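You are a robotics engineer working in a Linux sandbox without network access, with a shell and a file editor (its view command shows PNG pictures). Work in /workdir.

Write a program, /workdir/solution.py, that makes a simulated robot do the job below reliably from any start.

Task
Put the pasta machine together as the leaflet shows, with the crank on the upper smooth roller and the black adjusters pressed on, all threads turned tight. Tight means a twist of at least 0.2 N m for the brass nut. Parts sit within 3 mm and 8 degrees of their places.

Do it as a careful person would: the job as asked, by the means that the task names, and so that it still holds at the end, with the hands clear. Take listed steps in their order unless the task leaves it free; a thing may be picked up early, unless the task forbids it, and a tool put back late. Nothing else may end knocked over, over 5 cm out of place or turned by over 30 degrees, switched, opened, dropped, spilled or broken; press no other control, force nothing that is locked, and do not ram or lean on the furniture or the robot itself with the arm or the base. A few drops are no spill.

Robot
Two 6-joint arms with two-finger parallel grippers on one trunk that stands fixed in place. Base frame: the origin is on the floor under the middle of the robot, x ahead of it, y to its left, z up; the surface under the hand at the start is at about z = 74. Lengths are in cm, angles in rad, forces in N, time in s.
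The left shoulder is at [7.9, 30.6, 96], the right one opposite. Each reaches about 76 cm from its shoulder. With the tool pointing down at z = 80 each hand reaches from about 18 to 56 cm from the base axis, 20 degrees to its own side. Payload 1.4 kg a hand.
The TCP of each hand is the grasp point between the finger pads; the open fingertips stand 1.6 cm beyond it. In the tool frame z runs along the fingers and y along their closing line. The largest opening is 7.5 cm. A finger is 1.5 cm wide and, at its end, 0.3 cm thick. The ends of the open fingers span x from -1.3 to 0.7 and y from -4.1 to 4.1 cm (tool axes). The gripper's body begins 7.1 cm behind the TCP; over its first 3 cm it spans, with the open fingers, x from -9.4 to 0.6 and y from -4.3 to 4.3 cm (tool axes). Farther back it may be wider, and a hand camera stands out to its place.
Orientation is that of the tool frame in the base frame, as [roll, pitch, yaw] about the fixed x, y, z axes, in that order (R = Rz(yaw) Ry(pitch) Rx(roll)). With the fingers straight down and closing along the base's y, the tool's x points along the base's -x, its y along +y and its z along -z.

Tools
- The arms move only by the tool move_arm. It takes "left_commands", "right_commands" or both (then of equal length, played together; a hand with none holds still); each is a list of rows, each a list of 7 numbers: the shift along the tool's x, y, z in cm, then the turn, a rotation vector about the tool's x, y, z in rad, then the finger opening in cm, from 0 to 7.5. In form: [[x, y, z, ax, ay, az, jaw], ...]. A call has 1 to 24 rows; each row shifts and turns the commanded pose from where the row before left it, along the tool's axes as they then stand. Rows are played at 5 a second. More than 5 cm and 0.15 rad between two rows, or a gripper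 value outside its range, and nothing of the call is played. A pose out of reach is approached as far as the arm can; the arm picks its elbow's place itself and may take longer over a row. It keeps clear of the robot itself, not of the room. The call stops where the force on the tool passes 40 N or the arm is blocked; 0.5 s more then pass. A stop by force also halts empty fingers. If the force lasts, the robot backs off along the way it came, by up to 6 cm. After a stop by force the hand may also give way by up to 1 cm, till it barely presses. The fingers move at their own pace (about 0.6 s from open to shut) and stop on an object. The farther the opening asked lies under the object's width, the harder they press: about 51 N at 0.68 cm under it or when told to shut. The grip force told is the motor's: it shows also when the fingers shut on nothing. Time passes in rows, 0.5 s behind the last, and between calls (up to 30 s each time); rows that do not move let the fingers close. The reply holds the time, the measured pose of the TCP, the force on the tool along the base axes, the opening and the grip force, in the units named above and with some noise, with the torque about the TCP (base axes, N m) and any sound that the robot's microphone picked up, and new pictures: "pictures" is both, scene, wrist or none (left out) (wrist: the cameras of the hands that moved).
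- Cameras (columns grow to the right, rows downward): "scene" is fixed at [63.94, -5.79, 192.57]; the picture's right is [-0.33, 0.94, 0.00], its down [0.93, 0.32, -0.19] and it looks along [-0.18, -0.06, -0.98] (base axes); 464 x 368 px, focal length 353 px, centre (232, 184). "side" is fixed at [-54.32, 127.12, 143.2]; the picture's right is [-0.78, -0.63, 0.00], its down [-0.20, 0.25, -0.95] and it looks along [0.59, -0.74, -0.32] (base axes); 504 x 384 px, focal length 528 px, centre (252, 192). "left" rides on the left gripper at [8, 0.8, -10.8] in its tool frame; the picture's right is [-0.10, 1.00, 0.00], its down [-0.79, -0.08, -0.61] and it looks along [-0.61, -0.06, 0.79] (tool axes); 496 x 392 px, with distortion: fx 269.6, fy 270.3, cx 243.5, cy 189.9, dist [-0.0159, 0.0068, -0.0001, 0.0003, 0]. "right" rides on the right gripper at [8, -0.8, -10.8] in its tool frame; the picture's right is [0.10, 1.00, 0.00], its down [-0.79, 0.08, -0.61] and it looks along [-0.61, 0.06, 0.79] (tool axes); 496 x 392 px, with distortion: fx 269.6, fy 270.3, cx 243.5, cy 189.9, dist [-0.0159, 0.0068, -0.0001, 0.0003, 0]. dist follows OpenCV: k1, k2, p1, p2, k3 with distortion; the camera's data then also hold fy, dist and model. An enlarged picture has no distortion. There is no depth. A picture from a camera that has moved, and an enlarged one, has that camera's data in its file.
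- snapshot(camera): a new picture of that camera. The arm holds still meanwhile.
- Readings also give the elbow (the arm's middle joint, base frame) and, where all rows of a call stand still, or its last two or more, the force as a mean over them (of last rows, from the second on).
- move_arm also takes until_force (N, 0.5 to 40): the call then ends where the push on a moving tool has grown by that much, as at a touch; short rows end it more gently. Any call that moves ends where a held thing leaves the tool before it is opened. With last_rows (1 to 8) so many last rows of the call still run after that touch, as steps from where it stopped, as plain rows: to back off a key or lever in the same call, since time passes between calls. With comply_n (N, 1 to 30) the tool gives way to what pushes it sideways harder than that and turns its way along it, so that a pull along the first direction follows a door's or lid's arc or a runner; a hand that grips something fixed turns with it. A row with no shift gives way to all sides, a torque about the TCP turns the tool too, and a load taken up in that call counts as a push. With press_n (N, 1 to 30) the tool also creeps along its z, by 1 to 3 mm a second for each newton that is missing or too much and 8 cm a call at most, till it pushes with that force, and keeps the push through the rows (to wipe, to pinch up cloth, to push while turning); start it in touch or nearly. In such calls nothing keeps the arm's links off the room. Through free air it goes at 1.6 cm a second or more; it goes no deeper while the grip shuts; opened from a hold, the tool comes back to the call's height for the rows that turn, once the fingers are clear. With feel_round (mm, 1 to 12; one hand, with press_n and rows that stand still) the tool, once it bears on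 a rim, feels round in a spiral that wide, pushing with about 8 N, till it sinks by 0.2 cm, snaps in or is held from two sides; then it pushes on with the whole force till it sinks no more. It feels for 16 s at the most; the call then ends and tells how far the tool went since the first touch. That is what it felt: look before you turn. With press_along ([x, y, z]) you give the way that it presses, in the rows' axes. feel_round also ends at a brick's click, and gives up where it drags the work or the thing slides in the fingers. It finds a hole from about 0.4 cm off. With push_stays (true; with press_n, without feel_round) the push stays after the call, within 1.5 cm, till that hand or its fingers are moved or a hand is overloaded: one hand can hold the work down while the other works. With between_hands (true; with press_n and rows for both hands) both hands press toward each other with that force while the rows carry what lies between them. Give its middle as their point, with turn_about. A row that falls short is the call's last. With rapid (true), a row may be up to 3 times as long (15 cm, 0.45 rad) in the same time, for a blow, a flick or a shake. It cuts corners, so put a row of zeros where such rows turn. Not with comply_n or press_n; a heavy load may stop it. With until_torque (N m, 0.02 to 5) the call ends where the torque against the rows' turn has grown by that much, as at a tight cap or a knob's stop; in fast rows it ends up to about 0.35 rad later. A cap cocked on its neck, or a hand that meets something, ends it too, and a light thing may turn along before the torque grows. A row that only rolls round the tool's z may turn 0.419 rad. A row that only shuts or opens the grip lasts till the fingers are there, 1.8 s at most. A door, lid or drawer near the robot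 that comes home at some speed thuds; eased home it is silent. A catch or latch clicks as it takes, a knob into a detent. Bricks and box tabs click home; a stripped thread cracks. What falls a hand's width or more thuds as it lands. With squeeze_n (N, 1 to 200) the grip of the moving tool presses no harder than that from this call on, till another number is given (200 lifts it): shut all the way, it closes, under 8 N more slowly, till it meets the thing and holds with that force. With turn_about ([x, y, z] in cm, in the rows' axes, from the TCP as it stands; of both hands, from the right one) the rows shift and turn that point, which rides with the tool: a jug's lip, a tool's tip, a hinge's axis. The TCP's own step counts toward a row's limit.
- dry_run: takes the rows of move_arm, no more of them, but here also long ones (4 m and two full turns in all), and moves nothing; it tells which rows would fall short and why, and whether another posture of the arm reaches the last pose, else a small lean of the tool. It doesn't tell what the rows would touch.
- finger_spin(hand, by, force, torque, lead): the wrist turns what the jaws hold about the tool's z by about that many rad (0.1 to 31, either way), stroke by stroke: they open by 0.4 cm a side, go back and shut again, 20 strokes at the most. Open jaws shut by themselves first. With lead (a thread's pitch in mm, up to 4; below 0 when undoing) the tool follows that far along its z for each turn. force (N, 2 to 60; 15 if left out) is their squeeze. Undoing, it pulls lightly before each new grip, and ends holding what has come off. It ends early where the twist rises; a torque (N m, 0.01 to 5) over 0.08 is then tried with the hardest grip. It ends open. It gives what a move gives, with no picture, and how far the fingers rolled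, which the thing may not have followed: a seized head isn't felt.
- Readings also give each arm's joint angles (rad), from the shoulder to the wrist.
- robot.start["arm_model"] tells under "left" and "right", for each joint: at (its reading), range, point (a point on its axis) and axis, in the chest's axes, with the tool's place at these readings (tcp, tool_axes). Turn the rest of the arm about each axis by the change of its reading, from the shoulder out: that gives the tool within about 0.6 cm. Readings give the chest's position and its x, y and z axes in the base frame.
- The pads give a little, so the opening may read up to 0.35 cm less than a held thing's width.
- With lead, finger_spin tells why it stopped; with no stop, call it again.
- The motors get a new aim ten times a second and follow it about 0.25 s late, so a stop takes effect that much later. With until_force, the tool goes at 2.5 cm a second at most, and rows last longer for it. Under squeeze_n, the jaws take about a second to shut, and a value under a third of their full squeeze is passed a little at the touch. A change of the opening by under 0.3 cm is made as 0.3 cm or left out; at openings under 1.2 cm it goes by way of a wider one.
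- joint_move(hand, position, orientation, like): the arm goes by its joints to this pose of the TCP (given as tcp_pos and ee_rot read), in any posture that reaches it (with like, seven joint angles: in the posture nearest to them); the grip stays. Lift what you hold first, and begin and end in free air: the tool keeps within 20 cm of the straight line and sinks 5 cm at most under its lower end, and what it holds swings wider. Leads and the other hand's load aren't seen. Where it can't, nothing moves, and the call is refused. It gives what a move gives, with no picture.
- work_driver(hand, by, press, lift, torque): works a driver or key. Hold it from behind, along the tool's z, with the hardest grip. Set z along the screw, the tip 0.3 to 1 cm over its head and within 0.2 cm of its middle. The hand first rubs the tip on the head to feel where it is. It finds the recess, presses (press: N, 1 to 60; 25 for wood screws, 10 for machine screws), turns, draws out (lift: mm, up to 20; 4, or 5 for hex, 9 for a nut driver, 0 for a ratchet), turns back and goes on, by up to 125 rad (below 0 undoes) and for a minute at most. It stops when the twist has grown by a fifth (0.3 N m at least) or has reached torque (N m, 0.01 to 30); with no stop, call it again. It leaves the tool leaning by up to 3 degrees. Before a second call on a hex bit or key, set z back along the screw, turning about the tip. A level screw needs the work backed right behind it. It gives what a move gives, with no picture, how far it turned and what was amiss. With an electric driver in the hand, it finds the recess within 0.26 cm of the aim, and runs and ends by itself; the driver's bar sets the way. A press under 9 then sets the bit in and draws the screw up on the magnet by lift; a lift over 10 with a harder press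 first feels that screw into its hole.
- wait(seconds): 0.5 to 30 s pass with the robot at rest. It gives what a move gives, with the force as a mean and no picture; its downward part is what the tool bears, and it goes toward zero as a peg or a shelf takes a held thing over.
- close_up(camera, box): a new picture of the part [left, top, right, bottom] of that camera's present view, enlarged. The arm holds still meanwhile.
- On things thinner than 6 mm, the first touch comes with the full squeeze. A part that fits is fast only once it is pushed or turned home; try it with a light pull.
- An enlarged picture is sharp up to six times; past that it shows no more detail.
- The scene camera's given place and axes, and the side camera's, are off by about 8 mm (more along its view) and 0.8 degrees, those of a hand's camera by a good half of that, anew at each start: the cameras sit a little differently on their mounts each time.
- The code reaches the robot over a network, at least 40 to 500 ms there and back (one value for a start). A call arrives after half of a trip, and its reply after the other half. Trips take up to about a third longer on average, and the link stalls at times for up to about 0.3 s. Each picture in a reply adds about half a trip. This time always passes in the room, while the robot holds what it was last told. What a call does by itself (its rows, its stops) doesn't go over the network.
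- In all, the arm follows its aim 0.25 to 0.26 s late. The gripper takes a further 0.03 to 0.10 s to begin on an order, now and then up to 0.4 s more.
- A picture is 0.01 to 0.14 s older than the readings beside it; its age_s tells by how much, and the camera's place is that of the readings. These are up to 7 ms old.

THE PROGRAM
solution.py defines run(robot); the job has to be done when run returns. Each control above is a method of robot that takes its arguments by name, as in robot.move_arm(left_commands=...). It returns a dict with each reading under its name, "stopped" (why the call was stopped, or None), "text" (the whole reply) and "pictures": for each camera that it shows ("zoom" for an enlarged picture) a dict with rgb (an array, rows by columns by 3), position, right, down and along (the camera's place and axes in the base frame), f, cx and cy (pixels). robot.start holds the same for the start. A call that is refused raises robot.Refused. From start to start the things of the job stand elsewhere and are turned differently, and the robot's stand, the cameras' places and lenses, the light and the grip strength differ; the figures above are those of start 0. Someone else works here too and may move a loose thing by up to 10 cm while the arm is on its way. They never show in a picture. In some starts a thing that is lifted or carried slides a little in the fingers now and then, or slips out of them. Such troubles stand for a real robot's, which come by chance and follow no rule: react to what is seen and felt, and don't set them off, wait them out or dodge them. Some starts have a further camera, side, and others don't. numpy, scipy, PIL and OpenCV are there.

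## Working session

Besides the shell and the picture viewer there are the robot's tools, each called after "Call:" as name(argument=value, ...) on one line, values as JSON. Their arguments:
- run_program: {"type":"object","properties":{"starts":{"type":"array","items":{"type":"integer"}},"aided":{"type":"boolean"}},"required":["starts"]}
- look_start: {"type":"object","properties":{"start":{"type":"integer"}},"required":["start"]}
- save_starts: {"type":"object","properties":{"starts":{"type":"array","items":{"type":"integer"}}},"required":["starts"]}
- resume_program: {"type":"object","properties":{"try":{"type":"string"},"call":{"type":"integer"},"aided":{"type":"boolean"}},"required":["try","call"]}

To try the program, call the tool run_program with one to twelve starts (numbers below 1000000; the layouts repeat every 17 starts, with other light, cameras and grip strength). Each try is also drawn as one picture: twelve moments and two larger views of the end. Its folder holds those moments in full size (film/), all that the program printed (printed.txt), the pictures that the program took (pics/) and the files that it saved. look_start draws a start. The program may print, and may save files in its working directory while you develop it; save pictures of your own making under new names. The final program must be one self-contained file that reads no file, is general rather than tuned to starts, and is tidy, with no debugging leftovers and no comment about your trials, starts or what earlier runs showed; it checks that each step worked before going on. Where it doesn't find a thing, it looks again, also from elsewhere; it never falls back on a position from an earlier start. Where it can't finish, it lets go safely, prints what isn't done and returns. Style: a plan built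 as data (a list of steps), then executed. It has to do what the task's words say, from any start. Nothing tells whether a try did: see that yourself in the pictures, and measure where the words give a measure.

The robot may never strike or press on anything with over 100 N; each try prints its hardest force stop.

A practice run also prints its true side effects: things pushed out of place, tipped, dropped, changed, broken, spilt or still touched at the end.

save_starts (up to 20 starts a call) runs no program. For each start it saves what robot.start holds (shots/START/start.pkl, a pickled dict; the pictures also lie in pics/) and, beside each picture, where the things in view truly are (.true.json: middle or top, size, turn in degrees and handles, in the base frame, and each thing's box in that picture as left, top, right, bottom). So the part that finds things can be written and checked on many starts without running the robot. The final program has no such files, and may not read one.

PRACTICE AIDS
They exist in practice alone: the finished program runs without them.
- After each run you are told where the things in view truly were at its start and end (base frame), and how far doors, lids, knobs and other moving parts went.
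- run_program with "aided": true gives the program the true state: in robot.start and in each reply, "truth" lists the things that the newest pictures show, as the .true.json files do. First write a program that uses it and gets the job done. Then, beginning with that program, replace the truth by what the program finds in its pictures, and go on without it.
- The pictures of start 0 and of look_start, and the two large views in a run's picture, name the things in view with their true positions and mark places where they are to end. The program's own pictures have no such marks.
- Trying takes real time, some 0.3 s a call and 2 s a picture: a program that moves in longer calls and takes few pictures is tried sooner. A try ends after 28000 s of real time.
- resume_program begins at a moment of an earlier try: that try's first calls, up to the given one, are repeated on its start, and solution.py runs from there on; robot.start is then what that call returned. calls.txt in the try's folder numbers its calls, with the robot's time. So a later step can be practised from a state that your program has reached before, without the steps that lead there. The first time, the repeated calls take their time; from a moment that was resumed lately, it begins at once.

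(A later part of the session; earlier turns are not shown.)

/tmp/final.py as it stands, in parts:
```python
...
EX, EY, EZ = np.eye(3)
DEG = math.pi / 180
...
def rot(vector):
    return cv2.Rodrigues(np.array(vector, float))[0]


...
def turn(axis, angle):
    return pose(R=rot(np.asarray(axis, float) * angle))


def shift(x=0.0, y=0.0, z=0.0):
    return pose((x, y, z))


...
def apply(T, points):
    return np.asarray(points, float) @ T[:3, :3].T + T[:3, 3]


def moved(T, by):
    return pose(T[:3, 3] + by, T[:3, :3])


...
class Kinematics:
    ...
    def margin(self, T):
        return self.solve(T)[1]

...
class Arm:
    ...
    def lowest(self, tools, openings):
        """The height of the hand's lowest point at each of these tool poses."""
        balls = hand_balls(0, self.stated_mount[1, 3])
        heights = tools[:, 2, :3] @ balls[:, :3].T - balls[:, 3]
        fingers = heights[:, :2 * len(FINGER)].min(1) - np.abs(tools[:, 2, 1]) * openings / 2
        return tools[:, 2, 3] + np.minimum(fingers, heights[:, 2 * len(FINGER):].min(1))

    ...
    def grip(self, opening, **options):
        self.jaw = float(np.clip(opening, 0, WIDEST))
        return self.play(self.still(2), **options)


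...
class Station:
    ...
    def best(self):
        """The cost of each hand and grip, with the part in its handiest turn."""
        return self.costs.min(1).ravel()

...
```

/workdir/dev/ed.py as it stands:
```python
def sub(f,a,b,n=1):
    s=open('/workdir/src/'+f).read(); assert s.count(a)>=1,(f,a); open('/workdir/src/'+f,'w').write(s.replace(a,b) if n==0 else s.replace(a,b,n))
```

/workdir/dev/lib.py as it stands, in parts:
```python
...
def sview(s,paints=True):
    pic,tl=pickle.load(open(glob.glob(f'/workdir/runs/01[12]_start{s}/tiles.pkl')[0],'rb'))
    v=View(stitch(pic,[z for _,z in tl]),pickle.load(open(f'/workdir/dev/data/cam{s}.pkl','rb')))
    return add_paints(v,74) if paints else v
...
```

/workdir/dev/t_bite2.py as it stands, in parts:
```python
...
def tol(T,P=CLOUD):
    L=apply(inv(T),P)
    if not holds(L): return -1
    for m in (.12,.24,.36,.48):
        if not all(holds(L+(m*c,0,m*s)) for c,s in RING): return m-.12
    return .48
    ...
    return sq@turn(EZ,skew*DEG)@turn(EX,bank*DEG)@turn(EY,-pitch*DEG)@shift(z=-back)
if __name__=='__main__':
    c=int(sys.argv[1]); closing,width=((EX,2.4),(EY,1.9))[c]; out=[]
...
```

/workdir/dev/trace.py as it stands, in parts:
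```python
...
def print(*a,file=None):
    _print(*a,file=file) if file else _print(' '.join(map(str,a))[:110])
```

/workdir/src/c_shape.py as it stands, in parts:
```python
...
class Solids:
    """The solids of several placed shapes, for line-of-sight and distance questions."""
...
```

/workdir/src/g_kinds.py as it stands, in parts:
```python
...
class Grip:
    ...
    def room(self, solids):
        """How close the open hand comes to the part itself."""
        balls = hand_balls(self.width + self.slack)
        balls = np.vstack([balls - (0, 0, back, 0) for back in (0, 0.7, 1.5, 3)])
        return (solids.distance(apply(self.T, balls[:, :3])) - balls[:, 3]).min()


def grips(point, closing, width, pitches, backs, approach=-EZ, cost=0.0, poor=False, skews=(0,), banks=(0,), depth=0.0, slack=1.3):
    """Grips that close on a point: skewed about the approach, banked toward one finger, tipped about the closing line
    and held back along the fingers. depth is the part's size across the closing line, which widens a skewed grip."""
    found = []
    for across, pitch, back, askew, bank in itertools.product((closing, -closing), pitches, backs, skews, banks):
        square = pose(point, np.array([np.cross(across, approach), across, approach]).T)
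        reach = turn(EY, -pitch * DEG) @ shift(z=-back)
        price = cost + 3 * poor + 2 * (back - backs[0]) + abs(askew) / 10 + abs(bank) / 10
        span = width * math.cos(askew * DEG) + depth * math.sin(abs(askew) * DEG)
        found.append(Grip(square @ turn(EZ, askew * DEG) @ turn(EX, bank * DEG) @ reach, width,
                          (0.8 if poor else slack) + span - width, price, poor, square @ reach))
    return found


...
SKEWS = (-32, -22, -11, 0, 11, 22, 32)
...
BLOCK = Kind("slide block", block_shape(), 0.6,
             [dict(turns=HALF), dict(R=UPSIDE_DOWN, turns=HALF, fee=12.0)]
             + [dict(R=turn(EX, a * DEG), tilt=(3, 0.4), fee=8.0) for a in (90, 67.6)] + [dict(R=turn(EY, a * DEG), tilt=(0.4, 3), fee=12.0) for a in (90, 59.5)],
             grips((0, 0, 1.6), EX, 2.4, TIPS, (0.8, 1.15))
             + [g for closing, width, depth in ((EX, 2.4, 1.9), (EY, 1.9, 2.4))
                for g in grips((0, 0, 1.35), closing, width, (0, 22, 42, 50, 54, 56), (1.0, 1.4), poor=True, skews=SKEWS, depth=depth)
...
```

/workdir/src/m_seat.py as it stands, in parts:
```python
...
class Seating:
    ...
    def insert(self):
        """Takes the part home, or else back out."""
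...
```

```bash
cd /workdir/dev; python3 - <<'E'
from ed import sub
sub('g_kinds.py','''skews=(0,), banks=(0,), depth=0.0, slack=1.3):
    """Grips that close on a point: skewed about the approach, banked toward one finger, tipped about the closing line
    and held back along the fingers. depth is the part's size across the closing line, which widens a skewed grip."""''','''skews=(0,), banks=(0,), depth=0.0, slack=1.3, short=0.0):
    """Grips that close on a point: skewed about the approach, banked toward one finger, tipped about the closing line
    and held back along the fingers. depth is the part's size across the closing line, which widens a skewed grip;
    short moves the point toward the side from which a tipped hand comes."""''')
sub('g_kinds.py','approach]).T)\n','approach]).T) @ shift(short)\n')
E
cat > /tmp/b6.py <<'E'
import sys; sys.path.insert(0,'/workdir/dev')
from t_bite2 import *
S=Solids([(BLOCK.shape,np.eye(4))]); rs2=np.arange(60,76,.2)
def rate(G,rest,label=''):
    down=moved(rest.down,-apply(rest.down,BLOCK.shape.centre)*(1,1,0)); Y=np.arange(0,360,15); best={m:np.zeros(len(Y)) for m in (-1,.12,.24)}; n=0
    for g in G:
        if g.room(S)<-.1: continue
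        t=None
        for tw in BLOCK.twins:
            W=down@tw@g.T
            if W[2,2]>-.2 or W[2,2]<-.9 or arm.lowest(W[None],np.array([g.width+g.slack]))[0]<.05: continue
            if t is None: t=tol(g.T); n+=1
            Ts=np.array([turn(EZ,y*DEG)@W for y in Y]); f=np.flatnonzero(Ts[:,0,2]>.2)
            All=np.repeat(Ts[f][:,None],len(rs2),1); All[:,:,:3,3]+=np.stack([root[0]+rs2,root[1]+0*rs2,74+0*rs2],1)
            r=np.zeros(len(Y)); r[f]=((arm.kin.margin(All.reshape(-1,4,4))>.02).reshape(len(f),-1)*rs2).max(1)
            for m in best:
                if t>=m-.001: best[m]=np.maximum(best[m],r)
    print(label,n,'any %.1f/%.1f'%(best[-1].min(),best[-1].mean()),'t24',' '.join('%.0f'%(10*x%1000) for x in best[.24]),flush=True)
if __name__=='__main__':
    R=BLOCK.rests
    stand=[g for closing,width,depth,short in ((EX,2.4,1.9,0),(EY,1.9,1.2,.6)) for z,bank,cost in ((1.35,0,0),(1.35,12,0),(1.5,20,1),(1.65,31,6))
           for g in grips((0,0,z),closing,width,(54,56),(1.4,),-EZ,cost,True,SKEWS[1:-1] if bank else SKEWS,{-bank,bank},depth,short=short)]
    for k in (0,1): rate(stand,R[k],'stand%d'%k)
    for k,a in ((2,90),(3,67.6)):
        down=-rot(EX*a*DEG)[2]; side=np.cross(down,EX)
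        for h in (.3,.5):
          for z in (1.5,):
            A=grips(np.array((0,0,z))-h*down,EX,2.4,(54,56),(1.4,),down,2,True,SKEWS,depth=1.0); rate(A,R[k],'rest%d x h%.1f'%(k,h))
            B=grips(np.array((0,0,1.0))-h*down,side,2.0,(54,56),(1.4,),down,2,True,SKEWS,depth=2.0); rate(B,R[k],'rest%d z h%.1f'%(k,h))
    for k,a in ((4,90),(5,59.5)):
        down=-rot(EY*a*DEG)[2]; side=np.cross(down,EY)
        for h in (.2,.5,.9):
            A=grips(np.array((0,0,1.4))-h*down,EY,1.9,(54,56),(1.4,),down,2,True,SKEWS,depth=1.0); rate(A,R[k],'rest%d y h%.1f'%(k,h))
            B=grips(np.array((0,0,1.0))-h*down,side,2.0,(54,56),(1.4,),down,2,True,SKEWS,depth=1.9); rate(B,R[k],'rest%d z h%.1f'%(k,h))
    for k in range(6): rate(BLOCK.grips,R[k],'now%d'%k)
E
python3 /tmp/b6.py
```

```text
stand0 236 any 73.2/73.8 t24 740 742 742 740 732 732 734 736 736 736 738 738 740 742 742 740 732 732 734 736 736 736 738 738
stand1 0 any 0.0/0.0 t24 0 0 0 0 0 0 0 0 0 0 0 0 0 0 0 0 0 0 0 0 0 0 0 0
rest2 x h0.3 14 any 62.0/69.0 t24 620 660 688 702 706 704 704 704 706 702 688 660 620 662 692 708 714 714 714 714 714 708 692 662
rest2 z h0.3 14 any 61.8/69.0 t24 710 710 710 706 690 660 618 660 690 706 710 710 710 710 710 706 690 660 618 660 690 706 710 710
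rest2 x h0.5 28 any 62.4/69.5 t24 624 666 692 708 712 710 712 710 712 708 692 666 624 666 696 714 720 720 722 720 720 714 696 666
rest2 z h0.5 28 any 62.2/69.6 t24 716 716 716 712 694 666 622 666 694 712 716 716 716 716 716 712 694 666 622 666 694 712 716 716
rest3 x h0.3 28 any 62.4/69.6 t24 624 666 694 708 712 712 712 712 712 708 694 666 624 0 652 688 710 720 720 720 710 688 652 0
rest3 z h0.3 14 any 61.8/69.0 t24 710 710 708 696 672 634 0 634 672 696 708 710 710 710 710 706 690 660 618 660 690 706 710 710
rest3 x h0.5 28 any 62.4/69.6 t24 624 666 694 708 712 712 712 712 712 708 694 666 624 0 652 688 710 720 720 720 710 688 652 0
rest3 z h0.5 28 any 62.2/69.6 t24 716 716 706 684 650 600 0 600 650 684 706 716 716 714 716 712 694 666 622 666 694 712 716 714
rest4 y h0.2 28 any 62.2/69.6 t24 712 712 712 708 694 666 622 666 696 714 720 720 720 720 720 714 696 666 622 666 694 708 712 712
rest4 z h0.2 28 any 62.2/69.6 t24 622 666 694 712 716 716 716 716 716 712 694 666 622 666 694 712 716 716 716 716 716 712 694 666
rest4 y h0.5 28 any 62.2/69.6 t24 712 712 712 708 694 666 622 666 696 714 720 720 720 720 720 714 696 666 622 666 694 708 712 712
rest4 z h0.5 28 any 62.2/69.6 t24 622 666 694 712 716 716 716 716 716 712 694 666 622 666 694 712 716 716 716 716 716 712 694 666
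rest4 y h0.9 28 any 62.2/69.6 t24 712 712 712 710 694 666 622 666 696 714 720 720 720 720 720 714 696 666 622 666 694 710 712 712
rest4 z h0.9 28 any 62.2/69.6 t24 622 666 696 712 716 716 716 716 716 712 696 666 622 666 696 712 716 716 716 716 716 712 696 666
rest5 y h0.2 28 any 62.2/69.5 t24 712 712 712 710 694 666 622 0 616 662 694 714 720 714 694 662 616 0 622 666 694 710 712 712
rest5 z h0.2 14 any 61.8/69.0 t24 0 0 646 680 700 710 710 710 710 706 690 660 618 660 690 706 710 710 710 710 700 680 646 0
rest5 y h0.5 28 any 62.2/69.6 t24 712 712 714 710 694 666 622 638 678 704 718 718 720 718 718 704 678 638 622 666 694 710 714 712
rest5 z h0.5 28 any 62.2/69.6 t24 0 0 614 660 692 710 716 716 716 712 694 666 622 666 694 712 716 716 716 710 692 660 614 0
rest5 y h0.9 28 any 62.2/69.6 t24 712 712 714 710 694 666 622 0 652 688 710 720 720 720 710 688 652 0 622 666 694 710 714 712
rest5 z h0.9 28 any 62.2/69.6 t24 622 666 696 712 716 716 716 716 716 712 696 666 622 666 696 712 716 716 716 716 716 712 696 666
now0 390 any 72.4/73.2 t24 730 732 722 726 732 726 724 730 736 728 718 732 730 732 722 726 732 726 724 730 736 728 718 732
now1 16 any 65.2/68.5 t24 704 698 680 652 680 698 704 698 680 652 680 698 704 698 680 652 680 698 704 698 680 652 680 698
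now2 116 any 0.0/60.3 t24 604 0 608 650 678 696 702 696 678 650 608 0 604 628 638 652 682 700 706 700 682 652 638 628
now3 28 any 0.0/43.4 t24 0 0 0 626 648 662 668 662 648 626 0 0 0 0 618 638 664 680 686 680 664 638 618 0
now4 136 any 0.0/60.7 t24 702 696 678 650 608 0 0 610 612 652 682 700 706 700 682 652 612 610 0 0 608 650 678 696
now5 48 any 0.0/52.0 t24 696 692 674 646 606 0 624 644 654 672 0 0 0 0 0 672 654 644 624 0 606 646 674 692
```

```bash
cd /workdir; wc -l src/*; cat src/g_kinds.py
```

```text
    86 src/a_geom.py
    87 src/b_kin.py
   188 src/c_shape.py
    48 src/c_tground.py
   117 src/d_parts.py
    44 src/d_tool.py
   355 src/e_view.py
   238 src/f_find.py
   130 src/g_kinds.py
   113 src/h_calib.py
   228 src/i_arm.py
   374 src/j_world.py
   220 src/k_motion.py
   193 src/l_plan.py
   201 src/m_handle.py
   384 src/m_seat.py
   112 src/m_thread.py
    73 src/m_tpress.py
   129 src/n_job.py
   100 src/o_run.py
  3420 total
# ---------------------------------------------------------------- kinds of things: how they rest and how they are gripped

class Rest:
    """One way of lying on the table, and how far a thing may depart from it when it lies on a rack.

    fee is the price of putting a thing down like this."""

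    def __init__(self, shape, R=np.eye(4), turns=2 * math.pi, lift=0.0, slack=0.08, tilt=(0.4, 0.4), fee=0.0):
        self.down = shift(z=-apply(R, shape.corners)[:, 2].min()) @ R
        self.T, self.turns, self.slack, self.tilt, self.fee = moved(self.down, (0, 0, lift)), turns, slack, tilt, fee

    def spread(self, T, sideways, yaw=10.0):
        return spread((sideways, sideways, self.slack), (*self.tilt, yaw), T @ inv(self.T))


class Grip:
    """A tool pose in a part's frame, for fingers that open by slack. A poor grip serves only to bring the part to a handier place."""

    def __init__(self, T, width, slack, cost, poor, settled):
        self.T, self.width, self.slack, self.cost, self.poor, self.settled = T, width, slack, cost, poor, settled

    def room(self, solids):
        """How close the open hand comes to the part itself."""
        balls = hand_balls(self.width + self.slack)
        balls = np.vstack([balls - (0, 0, back, 0) for back in (0, 0.7, 1.5, 3)])
        return (solids.distance(apply(self.T, balls[:, :3])) - balls[:, 3]).min()


def grips(point, closing, width, pitches, backs, approach=-EZ, cost=0.0, poor=False, skews=(0,), banks=(0,), depth=0.0, slack=1.3, short=0.0):
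    """Grips that close on a point: skewed about the approach, banked toward one finger, tipped about the closing line
    and held back along the fingers. depth is the part's size across the closing line, which widens a skewed grip;
    short moves the point toward the side from which a tipped hand comes."""
    found = []
    for across, pitch, back, askew, bank in itertools.product((closing, -closing), pitches, backs, skews, banks):
        square = pose(point, np.array([np.cross(across, approach), across, approach]).T) @ shift(short)
        reach = turn(EY, -pitch * DEG) @ shift(z=-back)
        price = cost + 3 * poor + 2 * (back - backs[0]) + abs(askew) / 10 + abs(bank) / 10
        span = width * math.cos(askew * DEG) + depth * math.sin(abs(askew) * DEG)
        found.append(Grip(square @ turn(EZ, askew * DEG) @ turn(EX, bank * DEG) @ reach, width,
                          (0.8 if poor else slack) + span - width, price, poor, square @ reach))
    return found


class Kind:
    def __init__(self, name, shape, girth, rests, grips=(), axis=EZ, order=1, weight=0.2, sure=0.65):
        self.name, self.shape, self.girth, self.weight, self.sure = name, shape, girth, weight, sure
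        solids = Solids([(shape, np.eye(4))])
        self.grips = [grip for grip in grips if grip.room(solids) > -0.1]
        self.rests = [Rest(shape, **rest) for rest in rests]
        self.twins = np.array([turn(axis, k * 2 * math.pi / order) for k in range(order)])

    def rest_of(self, T):
        return max(self.rests, key=lambda rest: (rest.T @ self.twins)[:, 2, :3].dot(T[2, :3]).max())

    def twin_nearest(self, T, reference):
        """Of the poses in which the thing looks the same, the one most like the reference."""
        poses = T @ self.twins
        return poses[np.einsum("nij,ij->n", poses[:, :3, :3], reference[:3, :3]).argmax()]


HALF, QUARTER, ROUND = math.pi, math.pi / 2, 72
SKEWS = (-32, -22, -11, 0, 11, 22, 32)
TIPS = (-56, -50, -42, -33, -22, -11, 0, 11, 22, 33, 42, 50, 56)
RIGHTING = [sign * a for a in (38, 45, 52, 70, 90, 110, 128, 135, 142, 160, 180) for sign in (1, -1)]
UPSIDE_DOWN = turn(EY, HALF)

ROD = 8.3
BASE = Kind("base", base_shape(), 3.0, [{}], [g for x in (-ROD, ROD) for a in range(0, 180, 15)
                                             for g in grips((x, 0, 5.8), rot(EZ * a * DEG) @ EX, 2.0, (42, 50), (0.3,))])
FRAME = Kind("side frame", frame_shape(), 1.0,
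             [dict(turns=HALF, lift=0.7, slack=0.3, tilt=(0.7, 1.5), fee=20.0), dict(R=turn(EY, QUARTER), tilt=(3, 3), slack=0.3, fee=12.0)],
             grips((0, 0, 7.8), EX, 1.4, TIPS, (0.0, 0.8), slack=3.6) + grips((0, 0, 7.8), EX, 1.4, TIPS, (0.0, 0.8), cost=3)
             + grips((0, 0, 6.5), EY, 5.7, RIGHTING[:10], (1.1, 1.45), poor=True)
             + [g for side in (1, -1) for z in (5.8, 8.3) for g in grips((0, 0, z), EY, 5.7, TIPS[::2], (1.3,), side * EX, z - 5, True)]
             + [g for side in (1, -1) for y in (5.37, -5.37)
                for g in grips((0, y, 7.5), EY, 2.45, TIPS[::2], (1.4,), side * EX, 4, True, (-18, 0, 18), depth=0.4)]
             + [g for point, approach in (((0, 5, 2.5), -EY), ((0, -5, 2.5), EY), ((0, 5, 6.5), -EY), ((0, -5, 6.5), EY), ((0, 0, 1.7), EZ))
                for g in grips(point, EX, 1.4, TIPS[::2], (0.4,), approach, 2, True)], order=2, weight=3.9)
RIBBED, SMOOTH = (Kind(name + " roller", roller_shape(name == "ribbed"), 1.0, [dict(lift=0.8, slack=0.7, tilt=(0.1, 2))],
                       grips((0, 0, 0), EY, 2.6, TIPS[2:-2], (0.4, 0.8))
                       + [g for x in (-6, -3, 0, 3, 6) for g in grips((x, 0, 0), EY, 2.6, (-42, -20, 0, 20, 42), (0.7, 1.3), cost=abs(x) / 2, poor=True)],
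                       EX, ROUND, weight, sure=0.55) for name, weight in (("ribbed", 3.0), ("smooth", 4.2)))
SPINDLE = Shape().rod(0, (0, 0), -7.5, 7.5, 1.3).rod(0, (0, 0), -11.2, 11.2, 0.66).finish()
GEAR = np.array([(x, math.cos(a * DEG), math.sin(a * DEG)) for x in (-9.95, -9.65, -9.35) for a in range(0, 360, 15)])
BLOCK = Kind("slide block", block_shape(), 0.6,
             [dict(turns=HALF), dict(R=UPSIDE_DOWN, turns=HALF, fee=12.0)]
             + [dict(R=turn(EX, a * DEG), tilt=(3, 0.4), fee=8.0) for a in (90, 67.6)] + [dict(R=turn(EY, a * DEG), tilt=(0.4, 3), fee=12.0) for a in (90, 59.5)],
             grips((0, 0, 1.6), EX, 2.4, TIPS, (0.8, 1.15))
             + [g for closing, width, depth in ((EX, 2.4, 1.9), (EY, 1.9, 2.4))
                for g in grips((0, 0, 1.35), closing, width, (0, 22, 42, 50, 54, 56), (1.0, 1.4), poor=True, skews=SKEWS, depth=depth)
                + [g for z, bank, cost in ((1.25, 12, 0), (1.3, 20, 1), (1.55, 31, 8))
                   for g in grips((0, 0, z), closing, width, (54, 56), (1.4,), -EZ, cost, True, SKEWS[1:-1], (-bank, bank), depth)]
                + grips((0, 0, 1.25), closing, width, RIGHTING, (1.0, 1.45), poor=True)], order=2, weight=0.05)
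BAR = Kind("top bar", bar_shape(), 0.6,
           [dict(lift=0.6, slack=0.7, tilt=(8, 3)), dict(R=turn(EY, QUARTER), fee=12.0), dict(R=turn(EY, -QUARTER), fee=12.0),
            dict(R=UPSIDE_DOWN @ turn(EX, -5.7 * DEG), tilt=(1, 3), fee=12.0), dict(R=turn(EX, QUARTER), fee=30.0)],
           grips((0, 0, 0.7), EX, 1.6, TIPS, (0.9, 1.2)) + grips((0, -2, 0.7), EX, 1.6, TIPS, (0.9, 1.2), cost=1)
           + grips((0, 1.6, 0.7), EX, 1.6, TIPS, (0.9, 1.2), cost=1)
           + [g for y in (-5.8, 5.8) for g in grips((0, y, 0.8), EX, 1.6, (-56, -45, 45, 56), (1.3,), cost=2, poor=True, skews=(-20, 0, 20), depth=1.5)]
           + [g for a in range(-45, 46, 15) for g in grips((0, 3.5, 1.8), rot(EZ * a * DEG) @ EY, 0.6, TIPS, (1.2,), cost=abs(a) / 20, poor=True)]
           + grips((0, 3.5, 1.7), EY, 0.6, RIGHTING[:6], (1.4,), poor=True) + grips((0, 2, 0.6), EX, 1.6, RIGHTING, (1.0, 1.4), poor=True)
           + [g for side in (1, -1) for g in grips((0, 0, 0.6), EZ, 1.2, TIPS[2:-2], (1.1,), approach=side * EX, poor=True)],
           weight=1.0)
PIN = with_pin(Shape(0.05)).finish()
FLIPS = np.array([shift(z=0.6) @ R @ shift(z=-0.6) for R in (np.eye(4), turn(EZ, HALF), turn(EY, HALF), turn(EX, HALF))])
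NUT = Kind("brass nut", nut_shape(), 0.7,
           [dict(turns=0), dict(R=UPSIDE_DOWN, turns=0, fee=12.0)] + [dict(R=turn(EY, a * DEG), tilt=(0.4, 3), fee=8.0) for a in (90, 62)],
           grips((0, 0, 1.35), EX, 2.44, TIPS, (0.8, 1.15)) + grips((0, 0, 1.2), EX, 2.44, RIGHTING, (1.0, 1.45), poor=True)
           + grips((0, 0, 1.35), EX, 2.44, (56,), (1.1, 1.4), poor=True, banks=(-20, -12, 0, 12, 20))
           + grips((0, 0, 1.6), EX, 2.44, (56,), (1.4,), cost=6, poor=True, banks=(-31, 31))
           + grips((0, 0, 0.95), EZ, 1.9, (0,), (0.7, 1.2), EX, poor=True, skews=(-15, 0, 15), depth=2.0), order=ROUND)
GUARD = Kind("gear guard", guard_shape(), 1.2, [{}] + [dict(R=turn(axis, side * QUARTER), fee=12.0) for axis in (EY, EX) for side in (1, -1)],
             grips((-0.85, 0, 10.0), EY, 5.0, TIPS, (0.9, 1.2)) + grips((-0.85, 0, 10.0), EX, 0.94, TIPS, (0.9, 1.2), cost=9)
             + grips((-0.85, 0, 9.9), EY, 5.0, RIGHTING[:10], (1.45,), cost=2, poor=True)
             + grips((-0.85, 0, 10.0), EX, 0.94, TIPS, (0.9,), poor=True, skews=(-15, 0, 15), depth=1.5)
             + grips((-0.85, 0, 10.0), EX, 0.94, RIGHTING[6:10], (0.9,), cost=3, poor=True), weight=1.0)
ADJUSTER = Kind("adjuster", adjuster_shape(), 0.6,
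                [dict(R=turn(EY, QUARTER), tilt=(0.4, 6)), dict(turns=0), dict(R=UPSIDE_DOWN, turns=0, fee=12.0),
                 dict(R=turn(EY, 79 * DEG), tilt=(0.4, 3), fee=4.0)],
                grips((0, 0, 2.7), EX, 2.3, (0, *range(-135, -29, 15), *range(30, 136, 15)), (0.3, 0.8, 1.1))
                + grips((0, 0, 2.5), EX, 2.3, RIGHTING[12:], (1.0, 1.4), poor=True)
                + grips((0, 0, 1.7), EZ, 3.4, (0,), (0.7, 1.2), EX, poor=True, skews=(-15, 0, 15), depth=2.0), order=ROUND, weight=0.1)
CRANK = Kind("crank", crank_shape(), 0.7, [dict(R=turn(EX, side * QUARTER)) for side in (1, -1)],
             [g for side in (1, -1) for g in grips((5.6, 0, -5.5), EZ, 2.0, TIPS[2:-2], (0.8, 1.0), -side * EY)
              + grips((5.6, 0, -5.5), EZ, 2.0, TIPS, (1.2,), -side * EY, poor=True, skews=(-20, 0, 20), depth=2.0)
              + grips((2.95, 0, -2.8), EX, 0.5, TIPS, (1.1,), -side * EY, poor=True, skews=(-20, 0, 20), depth=2.0)], weight=0.8, sure=0.6)
ROLLER_RACK = Kind("roller rack", roller_rack_shape(), 2.5, [dict(turns=HALF)])
FRAME_RACK = Kind("frame rack", frame_rack_shape(), 1.0, [dict(turns=HALF)])
BAR_RACK = Kind("bar rack", bar_rack_shape(), 0.5, [dict(turns=HALF)])
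KIT = {GUARD: 1, FRAME: 2, RIBBED: 2, SMOOTH: 2, BAR: 2, CRANK: 1, BLOCK: 4, NUT: 2, ADJUSTER: 2, ROLLER_RACK: 1, FRAME_RACK: 1, BAR_RACK: 1}
```

```bash
cd /workdir; cat src/l_plan.py; cat /tmp/b6.py; cat /tmp/b5.py
```

```text
# ---------------------------------------------------------------- choosing hands, grips and places to regrip

STAND_OFF, RELEASE = 4.5, 0.6


class Station:
    """A place of a part, the way by which it comes or leaves, and what each hand's grips cost there.

    With a holder, the only grip is the one that this arm has on the part."""

    def __init__(self, world, thing, T, way=(0, 0, 2.5), final=False, watched=False, most_lean=math.pi, holder=None, fee=0.0):
        kind = thing.kind
        self.world, self.thing, self.way, self.final, self.watched, self.fee = world, thing, np.array(way, float), final, watched, fee
        self.grips = [Grip(inv(holder.grasp), holder.width, holder.gripped.slack, 0.0, holder.gripped.poor, None)] if holder else kind.grips
        self.poses = T @ kind.twins[::max(1, len(kind.twins) // 36)]
        self.tools = self.poses[:, None] @ np.array([g.T for g in self.grips])
        flat = self.tools.reshape(-1, 4, 4)
        lean = np.arccos(np.clip(-flat[:, :3, 2] @ unit(way), -1, 1))
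        self.openings = np.array([g.width + (RELEASE if final else g.slack) for g in self.grips])
        openings = np.tile(self.openings, len(self.poses))
        self.costs = np.full((2, len(flat)), np.inf)
        for h, arm in enumerate(world.arms.values()):
            chosen, margin = np.flatnonzero((flat[:, 2, 2] < 0.1) & (lean < most_lean) & (holder in (None, arm))), np.inf
            chosen = chosen[arm.lowest(flat[chosen], openings[chosen]) > world.level + 0.05]
            if watched:
                chosen = chosen[world.shows_machine(arm, flat[chosen] + pose(way) - np.eye(4))]
            for stage in (np.eye(4), shift(z=-STAND_OFF), None):
                tools = flat[chosen] + pose(way) - np.eye(4) if stage is None else flat[chosen] @ stage
                q, here, _ = arm.kin.solve(tools)
                margin = np.minimum(margin, here)
                good = margin > 0.02
                chosen, margin, q = chosen[good], margin[good], q[good]
            stretch = np.maximum(0, 1.15 - q[:, 2]) ** 2 * (40 if final else 10)
            grazing = np.maximum(0, 0.42 - flat[chosen, 2, :3] @ unit(arm.mount[:3, 3])) ** 2 * 20 * kind.shape.radius * watched
            self.costs[h, chosen] = 0.35 / (margin + 0.02) + 0.6 * (q[:, 4] - QUARTER) ** 2 + 0.6 * lean[chosen] ** 2 + stretch + grazing
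            for tool in [tool for hand, tool in world.letdowns if hand is arm]:
                unlike = np.linalg.norm(flat[:, :3, 3] - tool[:3, 3], axis=1) / 2 + np.linalg.norm(flat[:, :3, :3] - tool[:3, :3], axis=(1, 2))
                self.costs[h] += 8 * np.exp(-unlike ** 2)
        self.costs = self.costs.reshape(2, *self.tools.shape[:2]) + [np.inf if final and g.poor else 0 for g in self.grips]
        self.checked = np.zeros(self.costs.shape, bool)

    @property
    def best(self):
        """The cost of each hand and grip, with the part in its handiest turn."""
        return self.costs.min(1).ravel()

    def check(self, solids, entries):
        """Adds the price of tight room, or rules out what would touch something, for (hand, twin, grip) entries."""
        for h, opening in {(h, self.openings[g]) for h, _, g in entries}:
            t, g = np.array([(t, g) for hand, t, g in entries if hand == h and self.openings[g] == opening]).T
            tools, arm = self.tools[t, g], self.world.arms[HANDS[h]]
            room = clearance(self.world, arm, tools, opening, solids)
            free = np.flatnonzero(room > 0.03)
            for share in (0.25, 0.6, 1.0) * bool(len(free)):
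                backed, lifted = tools[free] @ shift(z=-share * STAND_OFF), tools[free] + pose(share * self.way) - np.eye(4)
                room[free] = np.minimum.reduce([room[free], clearance(self.world, arm, backed, opening, solids),
                                                clearance(self.world, arm, lifted, opening - RELEASE, solids)])
            eyes = (tools @ shift(z=-STAND_OFF) @ arm.mount)[:, :3, 3]
            blind = solids.hidden(apply(self.poses[0], self.thing.shape.centre), eyes) & (not self.final)
            self.costs[h, t, g] += np.where(room > 0.03, 0.6 / (np.maximum(room, 0) + 0.1) + 6 * blind, np.inf)
            self.checked[h, t, g] = True

    def confirm(self, solids, column):
        """Checks one hand and grip; tells whether its cost stands."""
        h, g = divmod(column, len(self.grips))
        t = self.costs[h, :, g].argmin()
        if self.checked[h, t, g]:
            above = lambda T: moved(T, self.way)
            if self.watched and not self.world.sees_machine(self.world.arms[HANDS[h]], above(self.tools[t, g]), self.thing.shape,
                                                            above(self.poses[t]), self.grips[g].width):
                self.costs[h, t, g] = np.inf
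            return bool(np.isfinite(self.costs[h, t, g]))
        open_ones = np.argwhere(np.isfinite(self.costs) & ~self.checked)
        order = np.argsort(self.costs[tuple(open_ones.T)] - 100 * ((open_ones[:, 0] == h) & (open_ones[:, 2] == g)))
        self.check(solids, open_ones[order[:40]].tolist())
        return False

    def least_cost(self, solids):
        """The cost of the best grip that works here."""
        prices = np.tile([g.cost for g in self.grips], 2)
        while np.isfinite(self.best.min()) and not self.confirm(solids, (self.best + prices).argmin()):
            pass
        return (self.best + prices).min()

    def is_open(self, solids):
        return np.isfinite(self.least_cost(solids))

    def choice(self, column):
        """The arm, the part's pose and the grip."""
        h, g = divmod(column, len(self.grips))
        return self.world.arms[HANDS[h]], self.poses[self.costs[h, :, g].argmin()], self.grips[g]


class Floor(Chart):
    """For each point of the table, how far it is from all that stands there and from the table's edge."""

    def __init__(self, world, placed, reserved=()):
        free = np.zeros(self.SIZE, np.uint8)
        self.paint(free, world.outline, 1)
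        for points in [apply(T, hull) for shape, T in placed for hull in shape.hulls] + list(reserved):
            self.paint(free, points, 0)
        self.free = ndimage.distance_transform_edt(free) * self.CELL

    def room(self, points):
        return self.read(self.free, points)


def free_spots(world, thing, spared=(), **options):
    """Stations on free patches of the table, in each way of resting and in many headings."""
    floor = Floor(world, world.placed([thing]), spared)
    grid = np.array([(x, y, 0) for x in np.arange(23, 60, 1.5) for y in np.arange(-48, 48.1, 1.5)])
    areas = np.digitize(grid[:, 1], (-25, -10, 0, 10, 25)) + 6 * (grid[:, 0] > 42)
    reach = np.min([np.linalg.norm(grid[:, :2] - arm.kin.root[:2], axis=1) for arm in world.arms.values()], 0)
    brink = 0.12 * np.maximum(0, 9 + 0.6 * thing.shape.radius - world.inland(grid)) ** 2
    spots = []
    usual = [rest for k, rest in enumerate(thing.kind.rests) if not (k and rest.fee)]
    for rest in usual if thing.kind.rest_of(thing.T) in usual else thing.kind.rests:
        for yaw in np.arange(max(1, round(rest.turns / DEG / 30))) * 30 * DEG:
            T = turn(EZ, yaw) @ rest.down
            T = moved(T, (*-apply(T, thing.shape.centre)[:2], world.level))
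            room = floor.room(grid[:, None] + apply(T, thing.shape.outline)).min(1)
            fees = np.where(room > 1.6, 4 / np.minimum(room + 1e-3, 6) + 0.03 * np.abs(reach - 38) + brink, np.inf)
            for area in range(12):
                k = np.where(areas == area, fees, np.inf).argmin()
                if areas[k] == area and np.isfinite(fees[k]):
                    spots.append(Station(world, thing, moved(T, grid[k]), fee=fees[k] + rest.fee, **options))
    return spots


def cheapest_chain(start, spots, goals, solids, hop=5.0):
    """Hops (from, column, to) that take a part from the start to a goal, by way of spots on the table if need be."""
    prices = np.tile([g.cost for g in start.grips], 2)
    stations = spots + goals
    table = np.array([s.best for s in stations])
    fees = np.array([s.fee for s in stations]) + hop
    for _ in range(400):
        leave, trail, best = (start.best + prices)[None], [], (np.inf, None)
        for _ in range(4 if spots else 1):
            origin, cheapest = leave.argmin(0), leave.min(0)
            arrive = table + cheapest + fees[:, None]
            trail.append((origin, arrive.argmin(1)))
            total = arrive.min(1)
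            k = len(spots) + total[len(spots):].argmin()
            if total[k] < best[0]:
                best = (total[k], k, len(trail))
            leave = total[:len(spots), None] + table[:len(spots)] + prices
        if best[1] is None:
            return None
        chain, k = [], best[1]
        for depth in reversed(range(best[2])):
            column = trail[depth][1][k]
            before = trail[depth][0][column]
            chain.insert(0, (stations[before] if depth else start, column, stations[k]))
            k = before
        sure = [s.confirm(solids, column) for a, column, b in chain for s in (a, b)]
        if all(sure):
            return chain
        for _, _, s in chain:
            table[stations.index(s)] = s.best
    return None


def plan_move(world, thing, goals, spared=()):
    """The hops for a loose thing; goals of None stands for any free spot."""
    solids = world.obstacles([thing])
    start = Station(world, thing, thing.T)
    if not start.is_open(solids):
        return None
    if goals is None:
        return cheapest_chain(start, [], free_spots(world, thing, world.reserved() + list(spared)), solids)
    return cheapest_chain(start, [], goals, solids) or cheapest_chain(start, free_spots(world, thing), goals, solids)


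def handiest(stations, solids):
    """The part's pose at the cheapest open one of these stations, or None."""
    while stations:
        station = min(stations, key=lambda s: s.best.min() + s.fee)
        if not np.isfinite(station.best.min()):
            break
        if station.confirm(solids, station.best.argmin()):
            return station.choice(station.best.argmin())[1]
    return None


def blocker_of(world, thing):
    """A part that keeps the hands from this one, or None."""
    near = sorted((t for t in world.loose() if t is not thing and t.kind.grips and t.shifts < 3), key=lambda t: np.linalg.norm(t.centre - thing.centre))
    is_open = lambda t, gone: Station(world, t, t.T).is_open(world.obstacles([t, *gone]))
    for count in (1, 2, 3):
        for group in itertools.combinations(near[:5], count):
            if is_open(thing, group):
                return next((t for t in group if is_open(t, ())), None)
    return None
import sys; sys.path.insert(0,'/workdir/dev')
from t_bite2 import *
S=Solids([(BLOCK.shape,np.eye(4))]); rs2=np.arange(60,76,.2)
def rate(G,rest,label=''):
    down=moved(rest.down,-apply(rest.down,BLOCK.shape.centre)*(1,1,0)); Y=np.arange(0,360,15); best={m:np.zeros(len(Y)) for m in (-1,.12,.24)}; n=0
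    for g in G:
        if g.room(S)<-.1: continue
        t=None
        for tw in BLOCK.twins:
            W=down@tw@g.T
            if W[2,2]>-.2 or W[2,2]<-.9 or arm.lowest(W[None],np.array([g.width+g.slack]))[0]<.05: continue
            if t is None: t=tol(g.T); n+=1
            Ts=np.array([turn(EZ,y*DEG)@W for y in Y]); f=np.flatnonzero(Ts[:,0,2]>.2)
            All=np.repeat(Ts[f][:,None],len(rs2),1); All[:,:,:3,3]+=np.stack([root[0]+rs2,root[1]+0*rs2,74+0*rs2],1)
            r=np.zeros(len(Y)); r[f]=((arm.kin.margin(All.reshape(-1,4,4))>.02).reshape(len(f),-1)*rs2).max(1)
            for m in best:
                if t>=m-.001: best[m]=np.maximum(best[m],r)
    print(label,n,'any %.1f/%.1f'%(best[-1].min(),best[-1].mean()),'t24',' '.join('%.0f'%(10*x%1000) for x in best[.24]),flush=True)
if __name__=='__main__':
    R=BLOCK.rests
    stand=[g for closing,width,depth,short in ((EX,2.4,1.9,0),(EY,1.9,1.2,.6)) for z,bank,cost in ((1.35,0,0),(1.35,12,0),(1.5,20,1),(1.65,31,6))
           for g in grips((0,0,z),closing,width,(54,56),(1.4,),-EZ,cost,True,SKEWS[1:-1] if bank else SKEWS,{-bank,bank},depth,short=short)]
    for k in (0,1): rate(stand,R[k],'stand%d'%k)
    for k,a in ((2,90),(3,67.6)):
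        down=-rot(EX*a*DEG)[2]; side=np.cross(down,EX)
        for h in (.3,.5):
          for z in (1.5,):
            A=grips(np.array((0,0,z))-h*down,EX,2.4,(54,56),(1.4,),down,2,True,SKEWS,depth=1.0); rate(A,R[k],'rest%d x h%.1f'%(k,h))
            B=grips(np.array((0,0,1.0))-h*down,side,2.0,(54,56),(1.4,),down,2,True,SKEWS,depth=2.0); rate(B,R[k],'rest%d z h%.1f'%(k,h))
    for k,a in ((4,90),(5,59.5)):
        down=-rot(EY*a*DEG)[2]; side=np.cross(down,EY)
        for h in (.2,.5,.9):
            A=grips(np.array((0,0,1.4))-h*down,EY,1.9,(54,56),(1.4,),down,2,True,SKEWS,depth=1.0); rate(A,R[k],'rest%d y h%.1f'%(k,h))
            B=grips(np.array((0,0,1.0))-h*down,side,2.0,(54,56),(1.4,),down,2,True,SKEWS,depth=1.9); rate(B,R[k],'rest%d z h%.1f'%(k,h))
    for k in range(6): rate(BLOCK.grips,R[k],'now%d'%k)
import sys; sys.path.insert(0,'/tmp')
from b4 import *
for k in (SMOOTH,BAR,CRANK,NUT,ADJUSTER,GUARD,FRAME,BLOCK):
    for n,r in enumerate(k.rests):
        if len(sys.argv)>1 and k.name not in sys.argv: continue
        if r.fee and k is not FRAME and len(sys.argv)==1: continue
        down=moved(r.down,-apply(r.down,k.shape.centre)*(1,1,0))
        print('%-13s'%k.name,n,len(k.grips),table(k,k.grips,down,max(1,len(k.twins)//36),range(0,360,20)),flush=True)
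```

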